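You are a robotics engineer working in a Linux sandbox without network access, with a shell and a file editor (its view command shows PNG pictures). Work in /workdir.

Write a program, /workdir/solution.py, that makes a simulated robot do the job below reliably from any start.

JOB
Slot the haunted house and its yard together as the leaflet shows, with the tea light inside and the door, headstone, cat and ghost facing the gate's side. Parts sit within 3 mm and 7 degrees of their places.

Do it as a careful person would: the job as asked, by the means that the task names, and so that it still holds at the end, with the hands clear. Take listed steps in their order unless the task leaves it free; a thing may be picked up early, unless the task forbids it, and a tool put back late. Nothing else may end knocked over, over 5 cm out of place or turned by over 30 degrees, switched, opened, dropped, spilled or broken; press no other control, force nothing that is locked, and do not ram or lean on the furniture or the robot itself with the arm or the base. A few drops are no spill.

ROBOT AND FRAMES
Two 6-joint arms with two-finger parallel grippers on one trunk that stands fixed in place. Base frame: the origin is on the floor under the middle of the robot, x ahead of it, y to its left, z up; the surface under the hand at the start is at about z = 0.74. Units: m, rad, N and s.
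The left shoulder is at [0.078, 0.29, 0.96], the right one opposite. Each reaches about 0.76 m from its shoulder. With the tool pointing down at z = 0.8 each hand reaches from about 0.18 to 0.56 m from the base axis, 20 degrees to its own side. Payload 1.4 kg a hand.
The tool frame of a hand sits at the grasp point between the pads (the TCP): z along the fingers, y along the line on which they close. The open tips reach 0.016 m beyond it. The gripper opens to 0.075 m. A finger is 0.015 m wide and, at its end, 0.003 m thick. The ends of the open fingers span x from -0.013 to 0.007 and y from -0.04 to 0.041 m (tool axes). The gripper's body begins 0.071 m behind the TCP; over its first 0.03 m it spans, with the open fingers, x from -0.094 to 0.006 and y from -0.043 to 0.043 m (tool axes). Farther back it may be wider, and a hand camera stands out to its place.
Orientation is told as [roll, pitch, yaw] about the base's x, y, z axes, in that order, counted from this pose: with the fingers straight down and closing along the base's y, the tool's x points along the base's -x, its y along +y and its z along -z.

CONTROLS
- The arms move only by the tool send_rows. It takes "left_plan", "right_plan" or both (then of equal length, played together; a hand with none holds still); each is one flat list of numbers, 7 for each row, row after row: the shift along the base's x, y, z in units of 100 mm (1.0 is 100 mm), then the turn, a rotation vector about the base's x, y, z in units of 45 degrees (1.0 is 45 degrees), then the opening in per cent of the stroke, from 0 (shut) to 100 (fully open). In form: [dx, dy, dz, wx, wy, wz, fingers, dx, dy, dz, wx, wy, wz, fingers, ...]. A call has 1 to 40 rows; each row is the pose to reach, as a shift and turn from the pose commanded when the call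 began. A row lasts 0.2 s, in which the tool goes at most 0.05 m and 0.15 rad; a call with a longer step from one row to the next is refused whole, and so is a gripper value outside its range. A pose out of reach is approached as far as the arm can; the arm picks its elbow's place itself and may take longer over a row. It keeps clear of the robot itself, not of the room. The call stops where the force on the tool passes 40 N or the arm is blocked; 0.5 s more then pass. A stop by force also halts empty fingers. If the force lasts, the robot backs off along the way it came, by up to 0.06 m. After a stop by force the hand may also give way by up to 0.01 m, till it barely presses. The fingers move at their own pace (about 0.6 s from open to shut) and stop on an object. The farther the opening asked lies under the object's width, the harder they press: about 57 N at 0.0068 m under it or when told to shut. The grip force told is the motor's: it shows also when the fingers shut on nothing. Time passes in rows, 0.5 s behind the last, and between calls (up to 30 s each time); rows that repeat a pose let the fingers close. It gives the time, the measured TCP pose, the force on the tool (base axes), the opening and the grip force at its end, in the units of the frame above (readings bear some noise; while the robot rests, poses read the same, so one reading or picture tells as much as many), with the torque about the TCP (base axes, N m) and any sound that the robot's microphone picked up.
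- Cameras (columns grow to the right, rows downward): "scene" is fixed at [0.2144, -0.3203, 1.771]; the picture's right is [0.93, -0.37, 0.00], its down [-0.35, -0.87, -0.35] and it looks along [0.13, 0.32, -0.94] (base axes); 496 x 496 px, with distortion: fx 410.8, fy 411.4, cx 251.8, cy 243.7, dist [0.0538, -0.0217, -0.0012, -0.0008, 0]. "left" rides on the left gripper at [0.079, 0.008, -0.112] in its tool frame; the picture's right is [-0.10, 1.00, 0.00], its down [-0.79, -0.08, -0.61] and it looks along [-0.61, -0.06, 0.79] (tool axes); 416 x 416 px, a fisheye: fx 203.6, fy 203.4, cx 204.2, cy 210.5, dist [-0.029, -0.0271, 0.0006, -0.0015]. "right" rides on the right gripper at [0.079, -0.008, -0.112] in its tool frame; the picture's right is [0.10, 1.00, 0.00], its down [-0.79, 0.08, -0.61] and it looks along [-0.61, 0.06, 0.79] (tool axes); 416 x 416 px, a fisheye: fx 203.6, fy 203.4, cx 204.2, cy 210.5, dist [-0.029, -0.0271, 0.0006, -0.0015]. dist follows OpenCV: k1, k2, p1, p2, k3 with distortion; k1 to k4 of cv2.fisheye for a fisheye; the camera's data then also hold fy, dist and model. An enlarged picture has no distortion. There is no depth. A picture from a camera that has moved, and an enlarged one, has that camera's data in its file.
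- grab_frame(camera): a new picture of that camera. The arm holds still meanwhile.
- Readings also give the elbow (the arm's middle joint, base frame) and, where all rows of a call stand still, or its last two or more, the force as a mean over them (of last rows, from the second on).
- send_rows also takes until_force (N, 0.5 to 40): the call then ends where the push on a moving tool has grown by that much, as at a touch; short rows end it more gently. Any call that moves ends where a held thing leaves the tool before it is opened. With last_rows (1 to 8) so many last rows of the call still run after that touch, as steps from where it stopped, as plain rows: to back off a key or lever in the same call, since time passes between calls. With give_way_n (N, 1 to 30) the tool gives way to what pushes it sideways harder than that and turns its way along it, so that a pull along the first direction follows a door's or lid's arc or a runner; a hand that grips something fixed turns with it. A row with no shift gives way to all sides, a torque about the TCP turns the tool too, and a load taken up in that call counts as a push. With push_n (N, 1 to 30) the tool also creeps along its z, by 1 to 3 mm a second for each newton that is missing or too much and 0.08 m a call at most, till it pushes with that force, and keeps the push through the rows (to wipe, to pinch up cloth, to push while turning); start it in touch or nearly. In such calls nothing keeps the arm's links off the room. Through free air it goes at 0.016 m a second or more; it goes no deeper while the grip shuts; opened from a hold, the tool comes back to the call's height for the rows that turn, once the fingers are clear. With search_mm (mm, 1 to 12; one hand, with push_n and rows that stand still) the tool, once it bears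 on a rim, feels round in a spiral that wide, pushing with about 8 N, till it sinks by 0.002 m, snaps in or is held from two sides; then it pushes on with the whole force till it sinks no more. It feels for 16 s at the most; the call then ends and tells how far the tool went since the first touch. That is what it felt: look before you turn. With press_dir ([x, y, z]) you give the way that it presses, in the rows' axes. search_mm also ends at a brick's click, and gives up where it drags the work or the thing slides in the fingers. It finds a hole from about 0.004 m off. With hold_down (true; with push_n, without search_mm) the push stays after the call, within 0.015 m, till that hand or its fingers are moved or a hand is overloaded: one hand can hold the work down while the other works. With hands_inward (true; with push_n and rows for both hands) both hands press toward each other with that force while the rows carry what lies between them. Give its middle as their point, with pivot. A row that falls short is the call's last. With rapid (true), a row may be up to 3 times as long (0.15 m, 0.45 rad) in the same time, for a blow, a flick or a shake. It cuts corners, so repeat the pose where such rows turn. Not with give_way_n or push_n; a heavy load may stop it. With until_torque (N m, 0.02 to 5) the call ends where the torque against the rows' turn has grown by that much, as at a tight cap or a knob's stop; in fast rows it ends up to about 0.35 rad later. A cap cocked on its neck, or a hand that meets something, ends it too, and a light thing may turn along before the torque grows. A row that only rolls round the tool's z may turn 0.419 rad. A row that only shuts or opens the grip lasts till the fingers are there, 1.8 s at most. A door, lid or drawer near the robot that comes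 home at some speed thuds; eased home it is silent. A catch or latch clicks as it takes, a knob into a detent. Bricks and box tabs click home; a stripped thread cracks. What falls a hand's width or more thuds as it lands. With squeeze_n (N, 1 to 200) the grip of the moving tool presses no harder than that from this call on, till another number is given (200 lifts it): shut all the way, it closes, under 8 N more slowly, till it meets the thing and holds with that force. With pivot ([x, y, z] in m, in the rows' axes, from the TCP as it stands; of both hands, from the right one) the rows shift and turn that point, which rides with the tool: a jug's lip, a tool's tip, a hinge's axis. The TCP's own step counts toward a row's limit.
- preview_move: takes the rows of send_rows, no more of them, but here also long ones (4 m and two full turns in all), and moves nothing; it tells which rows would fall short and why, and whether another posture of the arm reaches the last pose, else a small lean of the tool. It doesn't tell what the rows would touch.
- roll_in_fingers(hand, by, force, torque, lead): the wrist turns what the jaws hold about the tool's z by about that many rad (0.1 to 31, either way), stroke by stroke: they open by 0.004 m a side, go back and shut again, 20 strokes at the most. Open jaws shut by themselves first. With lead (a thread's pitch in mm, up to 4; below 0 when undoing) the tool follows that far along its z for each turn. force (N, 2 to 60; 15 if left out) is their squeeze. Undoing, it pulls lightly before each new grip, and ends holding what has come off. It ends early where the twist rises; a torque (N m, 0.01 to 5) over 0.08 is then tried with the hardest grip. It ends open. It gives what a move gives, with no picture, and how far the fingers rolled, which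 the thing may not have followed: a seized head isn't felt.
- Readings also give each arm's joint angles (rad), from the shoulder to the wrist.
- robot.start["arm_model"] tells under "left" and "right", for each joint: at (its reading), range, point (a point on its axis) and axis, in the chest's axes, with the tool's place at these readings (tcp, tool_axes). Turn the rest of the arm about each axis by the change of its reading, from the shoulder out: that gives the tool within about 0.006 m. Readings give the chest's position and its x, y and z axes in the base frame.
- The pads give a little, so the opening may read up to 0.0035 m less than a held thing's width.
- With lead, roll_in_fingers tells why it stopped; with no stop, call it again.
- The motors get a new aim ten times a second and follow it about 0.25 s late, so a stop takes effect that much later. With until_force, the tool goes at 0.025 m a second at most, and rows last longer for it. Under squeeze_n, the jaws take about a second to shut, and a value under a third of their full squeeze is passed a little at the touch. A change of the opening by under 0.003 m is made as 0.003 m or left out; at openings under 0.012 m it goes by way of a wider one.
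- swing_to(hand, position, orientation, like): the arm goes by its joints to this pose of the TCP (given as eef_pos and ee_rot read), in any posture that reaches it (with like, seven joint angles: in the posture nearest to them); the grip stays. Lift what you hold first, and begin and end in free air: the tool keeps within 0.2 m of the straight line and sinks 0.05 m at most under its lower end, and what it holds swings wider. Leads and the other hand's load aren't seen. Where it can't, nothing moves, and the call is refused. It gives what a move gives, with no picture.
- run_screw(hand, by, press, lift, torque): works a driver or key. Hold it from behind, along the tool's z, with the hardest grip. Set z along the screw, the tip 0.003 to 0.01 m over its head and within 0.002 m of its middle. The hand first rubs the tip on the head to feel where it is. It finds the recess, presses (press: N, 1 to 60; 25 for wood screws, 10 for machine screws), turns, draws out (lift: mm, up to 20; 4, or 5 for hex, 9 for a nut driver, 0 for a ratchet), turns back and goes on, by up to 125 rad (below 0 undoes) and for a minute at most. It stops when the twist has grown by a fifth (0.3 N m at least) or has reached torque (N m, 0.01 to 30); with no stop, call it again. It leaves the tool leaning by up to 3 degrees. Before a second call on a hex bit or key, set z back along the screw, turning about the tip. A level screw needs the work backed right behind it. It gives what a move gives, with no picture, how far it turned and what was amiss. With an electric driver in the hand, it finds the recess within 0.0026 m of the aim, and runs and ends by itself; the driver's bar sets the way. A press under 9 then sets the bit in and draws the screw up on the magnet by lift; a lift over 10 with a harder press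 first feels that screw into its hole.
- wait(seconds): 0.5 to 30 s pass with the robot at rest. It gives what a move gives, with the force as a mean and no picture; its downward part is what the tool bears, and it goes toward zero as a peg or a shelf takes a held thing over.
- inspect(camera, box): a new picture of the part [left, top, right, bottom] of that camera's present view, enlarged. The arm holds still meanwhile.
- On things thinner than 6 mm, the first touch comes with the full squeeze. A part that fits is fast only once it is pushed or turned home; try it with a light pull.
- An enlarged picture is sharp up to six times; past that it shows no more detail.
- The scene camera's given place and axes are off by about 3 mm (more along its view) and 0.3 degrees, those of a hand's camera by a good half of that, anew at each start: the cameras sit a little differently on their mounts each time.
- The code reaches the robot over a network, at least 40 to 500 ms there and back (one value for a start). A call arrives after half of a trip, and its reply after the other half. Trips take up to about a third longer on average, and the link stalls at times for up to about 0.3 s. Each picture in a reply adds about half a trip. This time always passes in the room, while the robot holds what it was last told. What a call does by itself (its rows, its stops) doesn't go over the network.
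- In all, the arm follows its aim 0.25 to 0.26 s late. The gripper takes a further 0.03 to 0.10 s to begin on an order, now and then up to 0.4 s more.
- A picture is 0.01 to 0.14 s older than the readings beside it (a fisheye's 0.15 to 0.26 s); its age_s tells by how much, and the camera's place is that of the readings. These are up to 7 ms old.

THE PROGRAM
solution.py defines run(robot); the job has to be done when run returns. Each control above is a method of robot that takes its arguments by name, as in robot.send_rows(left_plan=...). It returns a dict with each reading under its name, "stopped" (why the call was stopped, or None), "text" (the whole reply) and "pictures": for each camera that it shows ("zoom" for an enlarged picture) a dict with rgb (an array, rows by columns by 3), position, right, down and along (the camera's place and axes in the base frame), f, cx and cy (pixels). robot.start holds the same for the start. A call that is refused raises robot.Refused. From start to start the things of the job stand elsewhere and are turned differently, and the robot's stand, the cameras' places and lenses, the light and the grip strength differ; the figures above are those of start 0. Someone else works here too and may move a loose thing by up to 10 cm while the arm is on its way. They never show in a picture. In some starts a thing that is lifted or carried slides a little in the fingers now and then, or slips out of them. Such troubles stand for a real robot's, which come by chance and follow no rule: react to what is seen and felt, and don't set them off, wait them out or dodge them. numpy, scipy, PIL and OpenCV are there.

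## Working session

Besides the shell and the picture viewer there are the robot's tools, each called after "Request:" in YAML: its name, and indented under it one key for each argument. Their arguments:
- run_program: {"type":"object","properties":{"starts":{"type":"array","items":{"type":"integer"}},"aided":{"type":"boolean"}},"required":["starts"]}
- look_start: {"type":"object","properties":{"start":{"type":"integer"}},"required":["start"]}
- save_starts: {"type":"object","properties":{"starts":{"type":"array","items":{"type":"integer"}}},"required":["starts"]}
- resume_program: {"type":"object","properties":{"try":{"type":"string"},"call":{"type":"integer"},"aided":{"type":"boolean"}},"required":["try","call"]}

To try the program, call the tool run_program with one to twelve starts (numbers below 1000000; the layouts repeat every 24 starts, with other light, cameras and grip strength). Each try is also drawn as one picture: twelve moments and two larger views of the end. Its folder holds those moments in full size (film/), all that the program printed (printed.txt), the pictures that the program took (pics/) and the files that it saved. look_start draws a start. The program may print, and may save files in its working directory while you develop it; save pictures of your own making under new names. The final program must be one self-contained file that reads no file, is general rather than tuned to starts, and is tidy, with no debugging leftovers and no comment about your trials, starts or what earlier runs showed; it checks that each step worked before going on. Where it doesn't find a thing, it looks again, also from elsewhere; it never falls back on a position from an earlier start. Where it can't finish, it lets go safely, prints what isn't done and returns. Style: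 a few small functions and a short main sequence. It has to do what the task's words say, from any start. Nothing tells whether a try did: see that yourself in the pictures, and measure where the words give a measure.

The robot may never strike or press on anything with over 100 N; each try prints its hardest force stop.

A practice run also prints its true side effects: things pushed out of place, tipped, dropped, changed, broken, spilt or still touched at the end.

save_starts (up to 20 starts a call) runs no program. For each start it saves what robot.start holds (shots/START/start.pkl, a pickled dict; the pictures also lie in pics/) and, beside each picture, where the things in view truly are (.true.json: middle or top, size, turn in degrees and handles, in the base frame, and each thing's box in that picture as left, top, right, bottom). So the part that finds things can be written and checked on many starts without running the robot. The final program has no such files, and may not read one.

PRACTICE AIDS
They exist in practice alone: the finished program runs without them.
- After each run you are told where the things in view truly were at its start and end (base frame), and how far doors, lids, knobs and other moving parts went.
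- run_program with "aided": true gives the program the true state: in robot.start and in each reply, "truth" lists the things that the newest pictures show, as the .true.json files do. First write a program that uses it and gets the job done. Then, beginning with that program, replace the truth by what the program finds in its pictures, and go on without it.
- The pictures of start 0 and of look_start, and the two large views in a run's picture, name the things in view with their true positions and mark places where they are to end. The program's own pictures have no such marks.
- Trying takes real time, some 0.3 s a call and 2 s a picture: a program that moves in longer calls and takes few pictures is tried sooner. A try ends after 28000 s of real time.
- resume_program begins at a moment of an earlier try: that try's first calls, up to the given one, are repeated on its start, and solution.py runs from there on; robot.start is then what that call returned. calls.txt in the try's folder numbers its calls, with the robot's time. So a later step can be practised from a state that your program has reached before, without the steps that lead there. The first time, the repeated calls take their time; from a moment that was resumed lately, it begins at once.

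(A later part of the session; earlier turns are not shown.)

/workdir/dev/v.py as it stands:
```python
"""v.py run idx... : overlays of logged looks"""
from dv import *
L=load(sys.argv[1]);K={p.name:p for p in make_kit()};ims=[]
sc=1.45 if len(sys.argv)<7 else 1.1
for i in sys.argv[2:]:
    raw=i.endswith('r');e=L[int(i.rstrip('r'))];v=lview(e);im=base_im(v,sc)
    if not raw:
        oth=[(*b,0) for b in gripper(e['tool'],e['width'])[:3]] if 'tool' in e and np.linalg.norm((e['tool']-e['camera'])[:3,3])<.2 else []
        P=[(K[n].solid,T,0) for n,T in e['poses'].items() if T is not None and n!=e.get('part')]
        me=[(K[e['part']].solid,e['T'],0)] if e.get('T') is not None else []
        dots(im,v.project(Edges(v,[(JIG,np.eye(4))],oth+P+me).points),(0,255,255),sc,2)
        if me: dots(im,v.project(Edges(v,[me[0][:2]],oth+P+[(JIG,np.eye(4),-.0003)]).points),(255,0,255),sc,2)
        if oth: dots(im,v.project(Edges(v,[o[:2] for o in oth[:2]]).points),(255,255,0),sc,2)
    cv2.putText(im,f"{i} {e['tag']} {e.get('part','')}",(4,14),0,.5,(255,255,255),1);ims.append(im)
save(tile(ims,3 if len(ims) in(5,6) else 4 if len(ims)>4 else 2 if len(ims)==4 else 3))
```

```bash
cd /workdir/dev; cut -c1-140 ../runs/019_start0/trace.txt | grep -v " stage" 
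```

```text
   6 c7 overview #0
   7 c8 spot  #1 part=roof score=0.81 at=158,-260,36
   9 c9 spot  #2 part=tower score=0.97 at=218,-132,18
  10 c10 spot  #3 part=spire score=0.85 at=30,-202,22
  11 c11 spot  #4 part=tea light score=0.9 at=30,-284,18
  12 c12 spot  #5 part=orange pumpkin score=0.74 at=218,-52,14
  13 c13 spot  #6 part=yellow pumpkin score=0.57 at=-138,-194,12
  42 c32 wide  #7 cam 0.91 4.0
  43 c33 spot  #8 part=tea light score=0.85892224 at=30,-286,19
  44 c33 MOVE  part=tea light arm=right cost=0.99 z=0,0,-1 at=1,0,26 w=36 to=38,10,4
  45 c35 pre    -2.7   1.4  -0.1  -0.1   0.1  -0.0 #9 cam 0.73 1.2 found=0.84
  47 c37 pre    -0.5   0.2   0.3  -0.0   0.1  -0.0 #10 cam 0.71 0.6 found=0.87
  48 c39 grip    0.3  -0.7  -0.1  -0.1   0.1   0.0 width=0.034
  53 c42 slid?  -0.3   0.4  -0.7   0.0   1.1   0.0 found=0.8
  53 c42 hold   -0.4   0.4  -0.5   0.1   0.8   0.0 #11 cam 0.99 3.8 found=0.79 width=0.034
  55 c44 hold   -0.4   0.3  -0.5   0.0   0.8   0.0 #12 cam 0.99 0.9 found=0.82 width=0.034
  55 c44 hover  -0.7  -1.2  -0.7   0.0   0.1  -0.2 way=-0.8,-0.6,0
  64 c50 slid?  -0.2   0.4  -1.7   0.0   0.4   0.0 found=0.75
  64 c50 hold   -1.0   0.5  -0.6   0.0  -0.4   0.0 #13 cam 0.99 1.2 found=0.71 width=0.034
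  64 c50 end     0.9   0.9   1.1   0.6  -1.3   0.2
  66 c53 after   0.3  -0.0   0.8  -0.5   0.8   0.0 #14 cam 0.99 0.9 found=0.9
  66 c53 MOVE  part=stone gable arm=left cost=1.1 z=0,-0.5,-0.9 at=0,0,85 w=4 to=68,10,4
  72 c58 pre    -0.4   0.4   0.0  -0.0   1.8   0.1 #15 cam 0.93 6.0 found=0.54
  75 c62 grip    1.4   0.0  -1.5  -0.0   0.0   0.1 width=0.0032
  80 c65 hold   -0.9   0.3   0.5   0.0  -0.4   0.2 #16 cam 0.95 0.9 found=0.91 width=0.0032
  82 c67 hold   -0.9   0.3   0.5   0.0  -0.5   0.2 #17 cam 0.95 1.6 found=0.89 width=0.0032
  82 c67 hover  -0.2   0.4  -0.6   0.0   0.1   0.1 way=0.7,0.7,0
  93 c73 hold   -1.4   0.1   1.3   0.1  -1.2   0.2 #18 cam 0.95 0.8 found=0.9 width=0.0032
  93 c73 end     0.1   0.5   1.9  -0.8   0.2  -0.0
  95 c76 after   0.2   0.0  -1.3  -0.1   0.0   0.1 #19 cam 0.95 1.6 found=0.91
  96 c76 MOVE  part=door wall arm=left cost=0.59 z=0,-0.3,-0.9 at=0,0,85 w=4 to=8,10,4
  98 c78 pre    -0.2   0.2   0.1  -0.0   2.6  -0.5 #20 cam 0.87 1.6 found=0.62
 102 c82 grip    0.5   0.8   0.8  -0.1  -0.0   0.2 width=0.0032
 106 c85 hold    0.3   0.2   0.2  -0.0  -0.0   0.2 #21 cam 0.97 1.2 found=0.94 width=0.003
 108 c87 hold    0.3   0.2   0.2   0.0  -0.0   0.2 #22 cam 0.98 0.6 found=0.95 width=0.003
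 108 c87 hover   0.4   0.4  -0.9   0.3   0.0  -0.2 way=0.7,0.7,0
 118 c93 hold    0.2   0.1   0.2   0.1  -0.1   0.2 #23 cam 0.97 0.9 found=0.95 width=0.003
 118 c93 end     0.1   0.2   1.7   0.0   0.2   0.2
 120 c96 after   0.3  -0.0  -0.0  -0.2   0.1   0.2 #24 cam 0.97 0.8 found=0.93
 122 c96 MOVE  part=right window wall arm=left cost=2.3 z=0,-0.4,-0.9 at=0,0,66 w=4 to=38,-28,13
 124 c98 pre     0.5   0.2  -0.0  -0.0  -0.4   0.0 #25 cam 0.86 3.2 found=0.94
 126 c102 grip    1.3   1.1   0.4   0.1  -0.1   0.2 width=0.0027
 132 c106 hold    0.2   0.1  -0.5   0.0   0.6   0.0 #26 cam 0.94 4.1 found=0.84 width=0.0027
 134 c108 hold    0.2   0.2  -0.5  -0.1   0.6   0.1 #27 cam 0.93 1.7 found=0.87 width=0.0027
 134 c108 hover   0.3  -0.1  -1.6   0.2  -0.2   0.1 way=1,-0,0
 154 c117 hold    0.2   0.2  -0.5  -0.1   0.7   0.2 #28 cam 0.93 1.5 found=0.85 width=0.0027
 154 c117 end     4.0  -1.1  27.7  -0.3  -0.5  -0.1
 158 c120 hold    0.1   0.3  -0.5  -0.2   0.5   0.1 #29 cam 0.93 0.4 found=0.9 width=0.0027
 158 c120 hover  -0.5  -0.9  -0.0  -0.1  -0.0   0.1 way=1,-0,0
 180 c129 hold    0.1   0.5  -0.6  -0.4   0.5   0.2 #30 cam 0.94 0.7 found=0.91 width=0.0027
 180 c129 end     4.0  -0.2  27.6   0.3  -0.7   0.0
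 184 c132 hold   -0.0   0.3  -0.4  -0.1   0.5   0.1 #31 cam 0.95 0.2 found=0.88 width=0.0027
 184 c132 hover   1.1  -0.5   1.4  -0.2  -0.2   0.1 way=1,-0,0
 205 c141 hold   -0.3   0.3  -0.3  -0.2   0.2   0.3 #32 cam 0.93 0.4 found=0.89 width=0.0027
 205 c141 end     5.4  -1.3  27.3  -0.3  -1.3   0.0
 210 c144 hold   -0.1   0.3  -0.4  -0.2   0.3   0.1 #33 cam 0.94 0.3 found=0.88 width=0.0027
 212 c146 hold   -0.3   0.2  -0.3  -0.1   0.2   0.1 #34 cam 0.93 0.5 found=0.87 width=0.0027
 212 c146 hover  -0.7  -0.0  -1.1   0.0  -0.0   0.0 way=1,-0,0
 230 c155 hold   -0.5   0.4  -0.2  -0.3   0.1   0.2 #35 cam 0.94 0.4 found=0.83 width=0.0027
 230 c155 end     4.6   0.3  27.9   0.1  -1.0   0.1
 234 c158 hold   -0.3   0.2  -0.2  -0.0   0.2   0.1 #36 cam 0.93 0.4 found=0.83 width=0.0027
 234 c158 hover   0.7   0.1   0.1  -0.4  -0.1   0.0 way=1,-0,0
 252 c167 hold    0.2   0.1  -0.3  -0.0   0.5  -0.1 #37 cam 0.95 1.3 found=0.81 width=0.0027
 252 c167 end     8.4  -0.7  26.9  -0.4  -1.2   0.4
 256 c170 hold   -0.5   0.1  -0.1   0.0  -0.0   0.1 #38 cam 0.94 0.5 found=0.83 width=0.0027
 256 c170 hover   0.0  -1.1   0.9  -0.1  -0.7  -0.1 way=1,-0,0
 273 c179 hold   -0.7   0.2  -0.1  -0.1  -0.1   0.2 #39 cam 0.93 0.2 found=0.86 width=0.0027
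 273 c179 end     6.0  -0.9  26.9  -0.1  -1.3   0.0
 280 c183 hold   -0.6   0.1  -0.1   0.0  -0.1   0.2 #40 cam 0.90 0.5 found=0.91 width=0.0027
 281 c185 hold   -0.6   0.3  -0.1  -0.2  -0.0   0.0 #41 cam 0.88 0.5 found=0.92 width=0.0027
 281 c185 hover  -1.1  -0.0  -0.8   0.1  -0.1  -0.1 way=1,0,0
 288 c190 hold   -0.5   0.3  -0.1  -0.2   0.0  -0.2 #42 cam 0.86 1.0 found=0.94 width=0.0027
 288 c190 end     0.0   1.6  -0.1   0.2   0.1   0.4
 291 c192 MOVE  part=right window wall arm=left cost=4.3 z=0,-0.4,-0.9 at=0,0,66 w=4 to=38,-28,13
 292 c194 pre     0.2  -0.1   0.1  -0.2  -0.6  -0.4 #43 cam 0.86 0.4 found=0.93
 295 c198 grip    1.0   0.3  -0.3  -0.0  -0.2   0.3 width=0.0027
 302 c202 slid?   2.7  -0.0  -1.3   0.1   2.8   0.1 found=0.83
 302 c202 hold    0.3  -0.1  -0.3   0.1   0.4  -0.1 #44 cam 0.94 0.1 found=0.8 width=0.0027
 304 c204 hold    1.6  -0.0   0.2  -0.2   0.1  -0.1 #45 cam 0.92 1.1 found=0.87 width=0.0027
 304 c204 hover  -1.6   0.7  -1.8   0.4  -0.1   0.3 way=1,-0,0
 321 c212 hold   -0.5  -0.1  -0.5   0.0   0.5  -0.1 #46 cam 0.95 0.3 found=0.91 width=0.0027
 321 c212 end     3.3  -0.8   1.3  -0.2  -0.1  -0.2
 323 c215 after   0.0  -0.2  -0.1   0.2  -0.2  -0.3 #47 cam 0.94 0.5 found=0.91
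 324 c215 MOVE  part=left window wall arm=left cost=1.8 z=0,-0.4,-0.9 at=0,0,66 w=4 to=38,48,13
 327 c217 pre    -0.2   0.1   0.0   0.0   0.3  -0.0 #48 cam 0.90 0.7 found=0.91
 330 c221 grip    0.9  -0.6   1.6  -0.2  -0.2  -0.1 width=0.0027
 335 c224 hold   -0.3   0.3  -0.0  -0.2  -0.1   0.1 #49 cam 0.95 1.0 found=0.89 width=0.0027
 337 c226 hold   -0.3   0.4  -0.1  -0.2  -0.0   0.2 #50 cam 0.95 0.8 found=0.87 width=0.0027
 337 c226 hover  -0.7  -0.4  -0.6   0.1   0.1  -0.3 way=1,-0,0
 354 c234 hold   -0.3   0.3  -0.1  -0.2  -0.0   0.2 #51 cam 0.95 0.6 found=0.94 width=0.0027
 354 c234 end     0.5   0.1  -0.4  -0.2   0.1   0.1
 356 c237 after   0.0   0.0  -0.2  -0.0  -0.2  -0.1 #52 cam 0.97 0.3 found=0.96
 362 c242 wide  #53 cam 0.67 1.5
 363 c243 spot  #54 part=roof score=0.67 at=162,-258,34
 364 c243 MOVE  part=roof arm=right cost=0.13 z=0.2,0,-1 at=-2,0,75 w=5 to=38,10,59
 366 c245 pre     0.2  -1.0   0.9   0.0   0.3   0.6 #55 cam 0.96 1.2 found=0.87
 369 c249 grip   -0.4   0.7   0.0  -0.0  -0.1   0.3 width=0.0034
 376 c252 hold    0.1   0.4  -0.2  -0.2  -0.0   0.1 #56 cam 0.93 1.9 found=0.89 width=0.0034
 378 c254 hold    0.2   0.4  -0.2  -0.2  -0.0   0.0 #57 cam 0.92 0.8 found=0.86 width=0.0034
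 378 c254 hover  -2.1   0.6  -1.1  -0.3   0.1   0.2 way=-1,0,0
 394 c260 hold    0.1   0.5  -0.2  -0.2  -0.1   0.0 #58 cam 0.93 0.9 found=0.88 width=0.0034
 394 c260 end    -1.6   0.2  -0.3   0.0   0.1  -0.1
 396 c263 after  -0.6   0.4  -8.6   0.1  -3.6  -0.4 #59 cam 0.90 0.9 found=0.59
 398 c265 wide  #60 cam 0.89 1.1
 399 c266 spot  #61 part=tower score=0.82 at=193,-143,55
 399 c266 MOVE  part=tower arm=right cost=0.28 z=0.3,0,-0.9 at=-2,0,96 w=36 to=45,-84,4
 401 c268 pre    -0.7   0.7   1.1  -0.1  -0.1   0.8 #62 cam 0.91 0.8 found=0.96
 403 c270 pre    -0.1  -0.1   0.3  -0.0  -0.0   0.1 #63 cam 0.94 0.5 found=0.91
 405 c272 grip   -1.3  -0.4  -0.2   0.1   0.2  -0.1 width=0.035
!! tower: there is no free way
!! tower: there is no free way
 410 c275 hold   -0.3   0.9   0.2  -0.3  -0.1   0.1 #64 cam 0.93 0.2 found=0.87 width=0.035
 414 c279 MOVE  part=tower arm=right cost=0.82 z=0.6,0,-0.8 at=-4,0,95 w=36 to=45,-84,4
 416 c281 pre    -1.4   0.5   1.3  -0.1   0.0   0.1 #65 cam 0.92 1.2 found=0.92
 418 c283 pre     0.1  -0.2  -0.2  -0.0   0.0  -0.2 #66 cam 0.96 0.7 found=0.81
 421 c285 grip   -0.5  -0.2  -0.4  -0.0   0.0   0.1 width=0.035
!! tower: there is no free way
!! tower: there is no free way
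 426 c288 slid?  -0.8  -0.3   1.3   0.3  -0.7  -0.2 found=0.82
 426 c288 hold   -0.6  -0.3   0.8   0.3  -0.1  -0.2 #67 cam 0.98 0.5 found=0.77 width=0.035
 430 c292 MOVE  part=tower arm=right cost=1.4 z=-0.5,0,-0.9 at=3,0,95 w=36 to=45,-84,4
 434 c294 pre    -0.6   1.2   0.4   0.2  -0.1   0.3 #68 cam 0.88 2.4 found=0.9
 435 c296 pre     0.3   0.2  -0.5  -0.0   0.0  -0.0 #69 cam 0.86 1.4 found=1
 438 c298 grip    0.2  -1.1  -1.6   0.1   0.2  -0.3 width=0.035
 443 c301 hold    0.3   0.1   0.0  -0.0  -0.1   0.0 #70 cam 0.94 1.7 found=0.99 width=0.035
 446 c303 hold    0.1   0.1  -0.0   0.0  -0.2   0.0 #71 cam 0.95 0.4 found=0.99 width=0.035
 446 c303 hover  -0.7   0.6  -1.2  -0.1   0.1   0.3 way=-0.7,0.7,0
 455 c308 hold    0.3   0.1   0.0  -0.0  -0.1   0.0 #72 cam 0.80 1.2 found=1 width=0.035
 455 c308 end    -0.9  -0.4   0.4  -0.1   0.1   0.4
 457 c311 after  -0.0   0.0   0.6   0.0  -0.2   0.2 #73 cam 0.91 0.8 found=0.94
 460 c313 wide  #74 cam 0.94 1.5
 460 c314 spot  #75 part=spire score=0.0053144754 at=30,-206,32
 461 c315 spot  #76 part=spire score=0.73478335 at=98,-210,22
 461 c315 MOVE  part=spire arm=right cost=0.46 z=0,0,-1 at=0,0,24 w=44 to=45,-84,108
 463 c317 pre    -1.7   1.5   0.1   0.1   0.1   0.2 #77 cam 0.94 1.8 found=0.8
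 465 c319 pre    -0.2   0.0   0.3  -0.2   0.1  -0.1 #78 cam 0.75 0.8 found=0.75
 467 c321 grip   -0.7  -0.2  -0.1   0.1   0.1  -0.2 width=0.03
!! spire: the fingers missed the spire
 470 c325 wide  #79 cam 0.92 1.2
 471 c326 spot  #80 part=spire score=0.11812496 at=83,-210,32
 472 c327 spot  #81 part=spire score=0.09625162 at=94,-214,22
 472 c328 spot  #82 part=spire score=0.17144275 at=60,-202,22
 474 c330 wide  #83 cam 0.80 1.1
 475 c331 spot  #84 part=spire score=0.12508737 at=83,-210,32
 476 c332 spot  #85 part=spire score=0.13352887 at=76,-202,22
 476 c333 spot  #86 part=spire score=0.100267276 at=112,-200,22
!! spire: the spire is not where it seemed to be
 480 c337 overview #87
 481 c338 spot  #88 part=spire score=0.44 at=80,-208,22
 484 c341 wide  #89 cam 0.84 1.4
 485 c342 spot  #90 part=spire score=0.25801608 at=80,-210,22
 486 c343 spot  #91 part=spire score=0.36510968 at=116,-212,22
 487 c344 spot  #92 part=spire score=0.23475996 at=44,-212,22
 489 c346 wide  #93 cam 0.85 1.3
 490 c347 spot  #94 part=spire score=0.5 at=86,-214,22
 491 c348 spot  #95 part=spire score=0.38 at=116,-234,22
 492 c349 spot  #96 part=spire score=0.31 at=56,-194,22
 494 c351 wide  #97 cam 0.82 0.5
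 495 c352 spot  #98 part=spire score=0 at=78,-206,22
 495 c353 spot  #99 part=spire score=0 at=114,-208,22
 497 c355 wide  #100 cam 0.81 1.9
 497 c356 spot  #101 part=spire score=0 at=78,-206,22
 498 c357 spot  #102 part=spire score=0.40408698 at=108,-186,22
 501 c359 wide  #103 cam 0.84 0.5
 502 c360 spot  #104 part=spire score=0.3851408 at=82,-212,22
 503 c361 spot  #105 part=spire score=0.4440733 at=94,-246,22
 505 c363 wide  #106 cam 0.83 0.8
 507 c365 wide  #107 cam 0.85 2.5
!! Not in place: spire, trunk, tree top, ghost, cat, cross, headstone, orange pumpkin, yellow pumpkin, gate, right fence, left fence
!! real 510s cpu 53s
```

```bash
cd /workdir/dev; cut -c1-140 ../runs/019_start8/trace.txt | grep -v " stage" | head -50
```

```text
   5 c7 overview #0
   6 c8 spot  #1 part=roof score=0.71 at=136,-214,36
   8 c9 spot  #2 part=tower score=0.95 at=216,-200,18
   9 c10 spot  #3 part=spire score=0.67 at=60,-170,22
   9 c11 spot  #4 part=tea light score=0.83 at=30,-284,18
  10 c12 spot  #5 part=orange pumpkin score=0.43 at=244,-114,14
  11 c13 spot  #6 part=orange pumpkin score=0.48 at=260,-130,14
  12 c14 spot  #7 part=orange pumpkin score=0.43 at=234,-94,14
  12 c15 spot  #8 part=yellow pumpkin score=0.78 at=14,-388,12
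  29 c34 wide  #9 cam 0.83 4.1
  29 c35 spot  #10 part=orange pumpkin score=0.44424137 at=236,-130,14
  31 c37 wide  #11 cam 0.84 1.7
  34 c39 wide  #12 cam 0.78 3.1
  35 c40 spot  #13 part=orange pumpkin score=0.22 at=22,-216,14
  35 c41 spot  #14 part=orange pumpkin score=0.21 at=72,-222,14
  36 c42 spot  #15 part=orange pumpkin score=0.22 at=44,-214,14
  37 c43 spot  #16 part=orange pumpkin score=0.19 at=92,-232,14
  38 c44 spot  #17 part=orange pumpkin score=0.2 at=124,-250,14
  41 c46 wide  #18 cam 0.85 2.9
  42 c47 spot  #19 part=orange pumpkin score=0.24 at=12,-190,14
  43 c48 spot  #20 part=orange pumpkin score=0.29 at=8,-212,14
  43 c49 spot  #21 part=orange pumpkin score=0.268733 at=30,-214,14
  44 c50 spot  #22 part=orange pumpkin score=0.28 at=28,-174,14
  44 c51 spot  #23 part=orange pumpkin score=0.215637 at=-10,-198,14
  47 c53 wide  #24 cam 0.81 2.8
  48 c54 spot  #25 part=orange pumpkin score=0.38 at=28,-190,14
  48 c55 spot  #26 part=orange pumpkin score=0.45209223 at=244,-124,14
  50 c57 wide  #27 cam 0.85 4.4
  51 c58 spot  #28 part=orange pumpkin score=0 at=222,-118,14
  57 c64 wide  #29 cam 0.85 3.9
  57 c65 spot  #30 part=orange pumpkin score=0.41 at=240,-116,14
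  58 c66 spot  #31 part=orange pumpkin score=0 at=36,-196,14
  70 c70 overview #32
  70 c71 spot  #33 part=orange pumpkin score=0.27 at=18,-212,14
  71 c72 spot  #34 part=orange pumpkin score=0.27 at=16,-234,14
  72 c73 spot  #35 part=orange pumpkin score=0.46 at=244,-114,14
  73 c74 spot  #36 part=orange pumpkin score=0.25 at=8,-192,14
  73 c75 spot  #37 part=orange pumpkin score=0.28 at=38,-222,14
  76 c78 wide  #38 cam 0.84 0.6
  77 c79 spot  #39 part=orange pumpkin score=0.28231537 at=12,-202,14
  78 c80 spot  #40 part=orange pumpkin score=0.32 at=32,-212,14
  79 c81 spot  #41 part=orange pumpkin score=0.22 at=10,-224,14
  79 c82 spot  #42 part=orange pumpkin score=0.37067157 at=234,-130,14
  80 c83 spot  #43 part=orange pumpkin score=0.31 at=30,-188,14
  82 c85 wide  #44 cam 0.85 0.4
  82 c86 spot  #45 part=orange pumpkin score=0.27 at=20,-202,14
  83 c87 spot  #46 part=orange pumpkin score=0.29 at=40,-226,14
  84 c88 spot  #47 part=orange pumpkin score=0.27 at=6,-220,14
  84 c89 spot  #48 part=orange pumpkin score=0.24 at=42,-204,14
  85 c90 spot  #49 part=orange pumpkin score=0.26 at=-2,-198,14
```

```bash
cd /workdir/dev; python3 v.py 019_0 28 46 58 59 76 78 80r 81r; grep -n "stage" ../runs/019_start0/trace.txt | sed -n 13,28p | cut -c1-120; grep -A10 " 304 c204 hover" ../runs/019_start0/trace.txt | cut -c1-120;grep -A7 " 378 c254 hover" ../runs/019_start0/trace.txt | cut -c1-120; cut -c1-140 ../runs/019_start8/trace.txt | grep -v " stage" | tail -n +51 | grep -v spot | head -30
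```

```text
49: 114 c90 stage  -1.1   0.8   2.3   0.2   0.4   0.1 s=h2.4 d3.5
50: 117 c91 stage  -0.7  -0.0   1.4   0.1   0.0   0.0 s=h0.3 d4.0
51: 118 c92 stage  -0.6   0.0   2.1   0.0   0.1   0.1 s=h1.4 d0.5
61: 136 c109 stage  -2.2  -1.2  30.3   0.1  -1.9  -0.1 s=h31.0 s-1.8 l1.0
62: 138 c110 stage   6.0  -0.4  25.8   0.1  -3.5   0.6 s=h29.0 l1.0 d2.5 o2.0
63: 140 c111 stage   8.1  -0.5  25.8   0.1  -3.8   0.0 s=h25.8 l1.0 d2.5 o3.0
64: 143 c112 stage   2.4  -1.3  27.2   0.0  -0.9  -0.1 s=h25.8 d3.5
65: 146 c113 stage   3.0  -0.5  26.8   0.0  -0.7  -0.4 s=h25.2 d4.0
66: 149 c114 stage   2.8  -1.3  26.8  -0.1  -0.7  -0.6 s=h24.8 d5.0
67: 152 c115 stage   1.3  -1.4  27.2  -0.4  -0.2  -0.6 s=h24.8 d6.0
68: 153 c116 stage   2.4  -1.7  27.5  -0.4  -0.4  -0.2 s=h27.2 d0.5
71: 156 c118 stage  -0.5  -1.4  67.4  -0.2   0.1  -0.1 s=h68.0
74: 161 c121 stage  -1.6  -0.5  29.3   0.1  -2.0  -0.0 s=h31.0 s-1.8 l1.0
75: 163 c122 stage   7.9   0.6  27.2   0.1  -3.7   0.9 s=h29.0 l1.0 d2.5 o2.0
76: 165 c123 stage  10.0   0.4  26.8  -0.0  -4.1   0.6 s=h27.2 l1.0 d2.5 o3.0
77: 168 c124 stage   3.8  -0.7  27.0   0.2  -0.7   0.1 s=h26.8 d3.5
 304 c204 hover  -1.6   0.7  -1.8   0.4  -0.1   0.3 way=1,-0,0
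 306 c205 stage  -2.4   0.1  26.7   0.4  -1.8  -0.2 s=h31.0 s-1.8 l1.0
 308 c206 stage   8.9   0.8  22.3   0.2  -3.8   1.0 s=h29.0 l1.0 d2.5 o2.0
 310 c207 stage  11.0   0.7  21.3  -0.2  -4.4   0.6 s=h22.3 l1.0 d2.5 o3.0
 313 c208 stage   0.6   0.6  13.7   0.1   0.2   0.3 s=h21.3 d3.5
 316 c209 stage   1.2  -0.1   1.0   0.1   0.1  -0.1 s=h11.7 d4.0
 319 c210 stage   2.7   0.7  -0.9   0.0  -0.5  -0.3 s=d4.0
 320 c211 stage   2.0  -0.9  -0.3  -0.1  -0.5  -0.0 s=h-0.9 d0.5
 321 c212 hold   -0.5  -0.1  -0.5   0.0   0.5  -0.1 #46 cam 0.95 0.3 found=0.91 width=0.0027
 321 c212 end     3.3  -0.8   1.3  -0.2  -0.1  -0.2
 323 c215 after   0.0  -0.2  -0.1   0.2  -0.2  -0.3 #47 cam 0.94 0.5 found=0.91
 378 c254 hover  -2.1   0.6  -1.1  -0.3   0.1   0.2 way=-1,0,0
 381 c255 stage -10.7  -2.5  14.3  -0.8  -1.9   0.4 s=h18.0 l1.0 d2.5 o2.0
 383 c256 stage -14.5  -3.0  13.9  -0.5  -1.6   0.5 s=h14.3 l1.0 d2.5 o3.0
 387 c257 stage  -6.2  -1.4   6.4  -0.8   1.2  -0.2 s=h13.9 d3.5
 391 c258 stage  -2.2   0.7  -0.7  -0.2   0.4  -0.1 s=h4.4 d4.0
 393 c259 stage  -0.9  -0.2  -0.4  -0.0   0.2  -0.1 s=h-0.7 d0.5
 394 c260 hold    0.1   0.5  -0.2  -0.2  -0.1   0.0 #58 cam 0.93 0.9 found=0.88 width=0.0034
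 394 c260 end    -1.6   0.2  -0.3   0.0   0.1  -0.1
  87 c92 wide  #50 cam 0.83 0.2
  94 c99 wide  #56 cam 0.85 0.8
 100 c106 wide  #62 cam 0.80 0.9
 104 c110 wide  #65 cam 0.84 2.4
 111 c117 wide  #67 cam 0.84 1.0
 122 c118 MOVE  part=orange pumpkin arm=right cost=16 z=0.9,0,0.5 at=-8,0,14 w=29 to=-89,-270,14
 130 c123 pre    -0.2  -1.9  -3.8   1.3  -2.1  -4.2 #69 cam 1.00 0.5 found=0.47
 131 c125 pre     0.4   0.7   1.5  -1.5   1.6  -0.9 #70 cam 0.98 0.3 found=0.39
!! orange pumpkin: the orange pumpkin is not where it was
!! orange pumpkin: there is no free way
!! orange pumpkin: there is no free way
!! orange pumpkin: there is no free way
!! orange pumpkin: there is no free way
!! orange pumpkin: there is no free way
!! orange pumpkin: there is no free way
!! orange pumpkin: there is no free way
!! orange pumpkin: there is no free way
!! orange pumpkin: there is no free way
!! orange pumpkin: there is no free way
!! tea light: there is no free way
!! tea light: there is no free way
!! tea light: there is no free way
!! tea light: there is no free way
!! tea light: there is no free way
!! tea light: there is no free way
!! tea light: there is no free way
!! tea light: there is no free way
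!! tea light: there is no free way
!! tea light: there is no free way
!! tea light: there is no free way
```

View /workdir/dev/a.png

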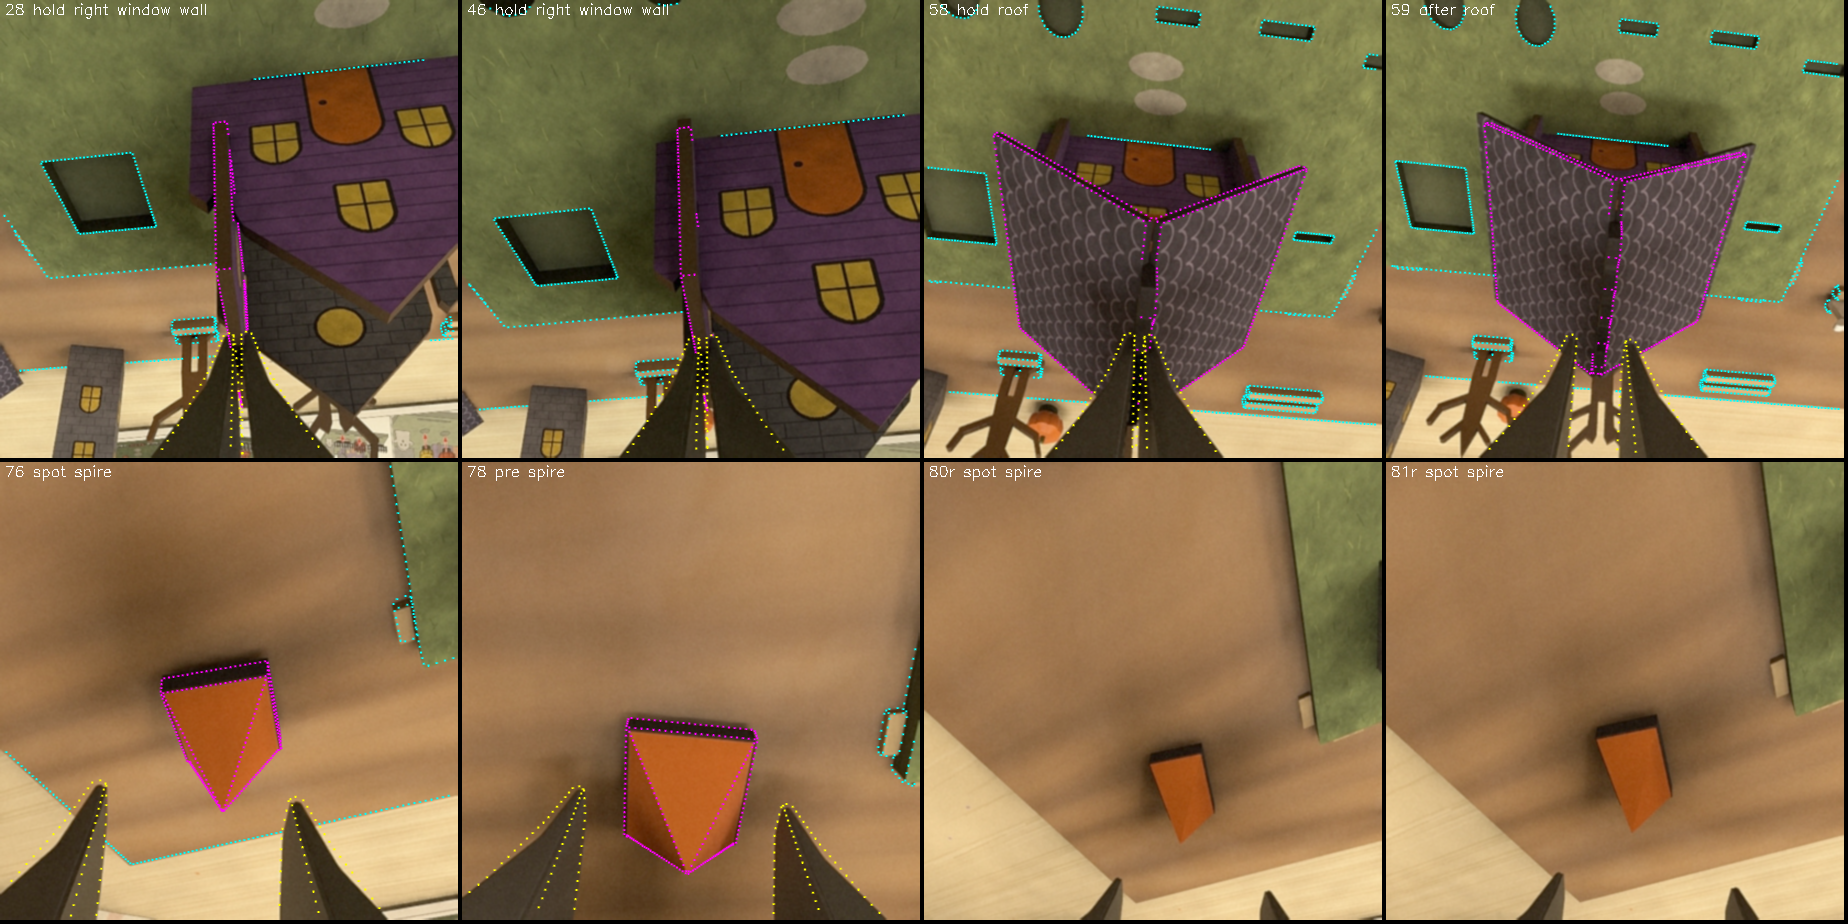

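```bash
cd /workdir/dev; grep -A7 -E " (55 c44|82 c67|108 c87|446 c303) hover" ../runs/019_start0/trace.txt | grep -E "stage|hover" | cut -c1-120; grep -A9 -E " (337 c226) hover" ../runs/019_start0/trace.txt | cut -c1-120; grep -B1 -A12 "right window" ../runs/017*/printed.txt | grep stage | head -12 | cut -c1-120; python3 v.py 019_8 5 6 10 26 68 69 70 3
```

```text
  55 c44 hover  -0.7  -1.2  -0.7   0.0   0.1  -0.2 way=-0.8,-0.6,0
  56 c45 stage  -2.2  -1.1   5.0   2.9  -4.4   0.1 s=h9.0 l1.0 d2.5 o2.0
  58 c46 stage  -2.1  -1.4   1.4   3.2  -4.7   0.1 s=h5.0 l1.0 d2.5 o3.0
  60 c47 stage  -0.5  -0.1   0.8  -0.3   0.2   0.0 s=h1.4 d3.5
  62 c48 stage  -0.1  -0.0   0.5  -0.1   0.1   0.2 s=d4.0
  63 c49 stage  -0.6  -0.4   1.0  -0.2   0.0   0.2 s=h0.5 d0.5
  82 c67 hover  -0.2   0.4  -0.6   0.0   0.1   0.1 way=0.7,0.7,0
  84 c68 stage   2.6   3.0   1.8  -3.1   4.6   0.2 s=h9.0 l1.0 d2.5 o2.0
  86 c69 stage   4.0   3.8   1.2  -3.3   4.3   0.0 s=h1.8 l1.0 d2.5 o3.0
  89 c70 stage   0.2   1.2   0.9  -0.1   0.2   0.0 s=h1.2 d3.5
  91 c71 stage   0.5   0.6   0.7  -0.2   0.0  -0.2 s=d4.0
  92 c72 stage   0.2   0.9   1.6   0.0   0.2  -0.0 s=h0.7 d0.5
 108 c87 hover   0.4   0.4  -0.9   0.3   0.0  -0.2 way=0.7,0.7,0
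 110 c88 stage   2.3   2.4   4.7  -3.3   4.6   0.1 s=h9.0 l1.0 d2.5 o2.0
 112 c89 stage   3.2   3.0   2.4  -3.4   4.3  -0.2 s=h4.7 l1.0 d2.5 o3.0
 114 c90 stage  -1.1   0.8   2.3   0.2   0.4   0.1 s=h2.4 d3.5
 117 c91 stage  -0.7  -0.0   1.4   0.1   0.0   0.0 s=h0.3 d4.0
 118 c92 stage  -0.6   0.0   2.1   0.0   0.1   0.1 s=h1.4 d0.5
 446 c303 hover  -0.7   0.6  -1.2  -0.1   0.1   0.3 way=-0.7,0.7,0
 448 c304 stage  -3.0  -1.1   6.8  -5.3  -4.9  -0.2 s=h9.0 l1.0 d2.5 o2.0
 450 c305 stage  -4.0   0.6   5.1  -5.1  -5.2   0.2 s=h6.8 l1.0 d2.5 o3.0
 453 c306 stage  -2.0  -1.8   0.4  -0.8   0.5  -0.4 s=h5.1 d3.5
 454 c307 stage  -2.2  -0.7   0.4  -0.2   0.1   0.4 s=h0.4 d0.5
 337 c226 hover  -0.7  -0.4  -0.6   0.1   0.1  -0.3 way=1,-0,0
 339 c227 stage  -0.8   0.3  29.5   0.1  -2.0   0.2 s=h31.0 s-1.8 l1.0
 342 c228 stage   5.5   0.6  25.6  -0.0  -3.2   0.8 s=h29.0 l1.0 d2.5 o2.0
 343 c229 stage   6.4   0.6  25.1  -0.0  -3.5   0.1 s=h25.6 l1.0 d2.5 o3.0
 346 c230 stage  -2.5   0.8  18.5   0.4   0.6   0.3 s=h25.1 d3.5
 349 c231 stage  -0.7   0.2   8.0   0.2   0.4   0.0 s=h16.5 d4.0
 352 c232 stage   0.1   0.8  -0.1   0.2   0.5   0.1 s=h6.0 d4.0
 354 c233 stage   0.4  -0.6  -0.2  -0.2  -0.0   0.3 s=h-0.1 d0.5
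 354 c234 hold   -0.3   0.3  -0.1  -0.2  -0.0   0.2 #51 cam 0.95 0.6 found=0.94 width=0.0027
 354 c234 end     0.5   0.1  -0.4  -0.2   0.1   0.1
 136 stage   -2.56   0.21  26.99   0.33  -1.71  -0.15 s=h31.0 s-1.8 l1.0
 138 stage    6.36   0.75  23.80   0.13  -3.31   0.54 s=h29.0 l1.0 d2.5 o2.0
 140 stage    7.78   0.51  21.25  -0.02  -3.62   0.20 s=h23.8 l1.0 d2.5 o3.0
 143 stage   -0.65   0.49  13.39   0.30   0.22   0.06 s=h21.2 d3.5
 146 stage   -0.90   0.61   1.92   0.37   0.55  -0.34 s=h11.4 d4.0
 149 stage    0.03  -0.14   0.49   0.12  -0.26  -0.41 s=d4.0
 150 stage    0.29  -0.08   1.64   0.01  -0.15  -0.16 s=h0.5 d0.5
 169 stage   -1.83   0.27  29.37   0.15  -1.72   0.19 s=h31.0 s-1.8 l1.0
 172 stage    4.91   0.95  24.38   0.39  -3.42   0.27 s=h29.0 l1.0 d2.5 o2.0
 175 stage    5.69   1.27  21.53   0.40  -3.56  -0.13 s=h24.4 l1.0 d2.5 o3.0
 178 stage   -0.71   0.42  14.72   0.40   0.23   0.16 s=h21.5 d3.5
 183 stage   -0.32   1.58   2.81   0.31   0.33  -0.09 s=h12.7 d4.0
```

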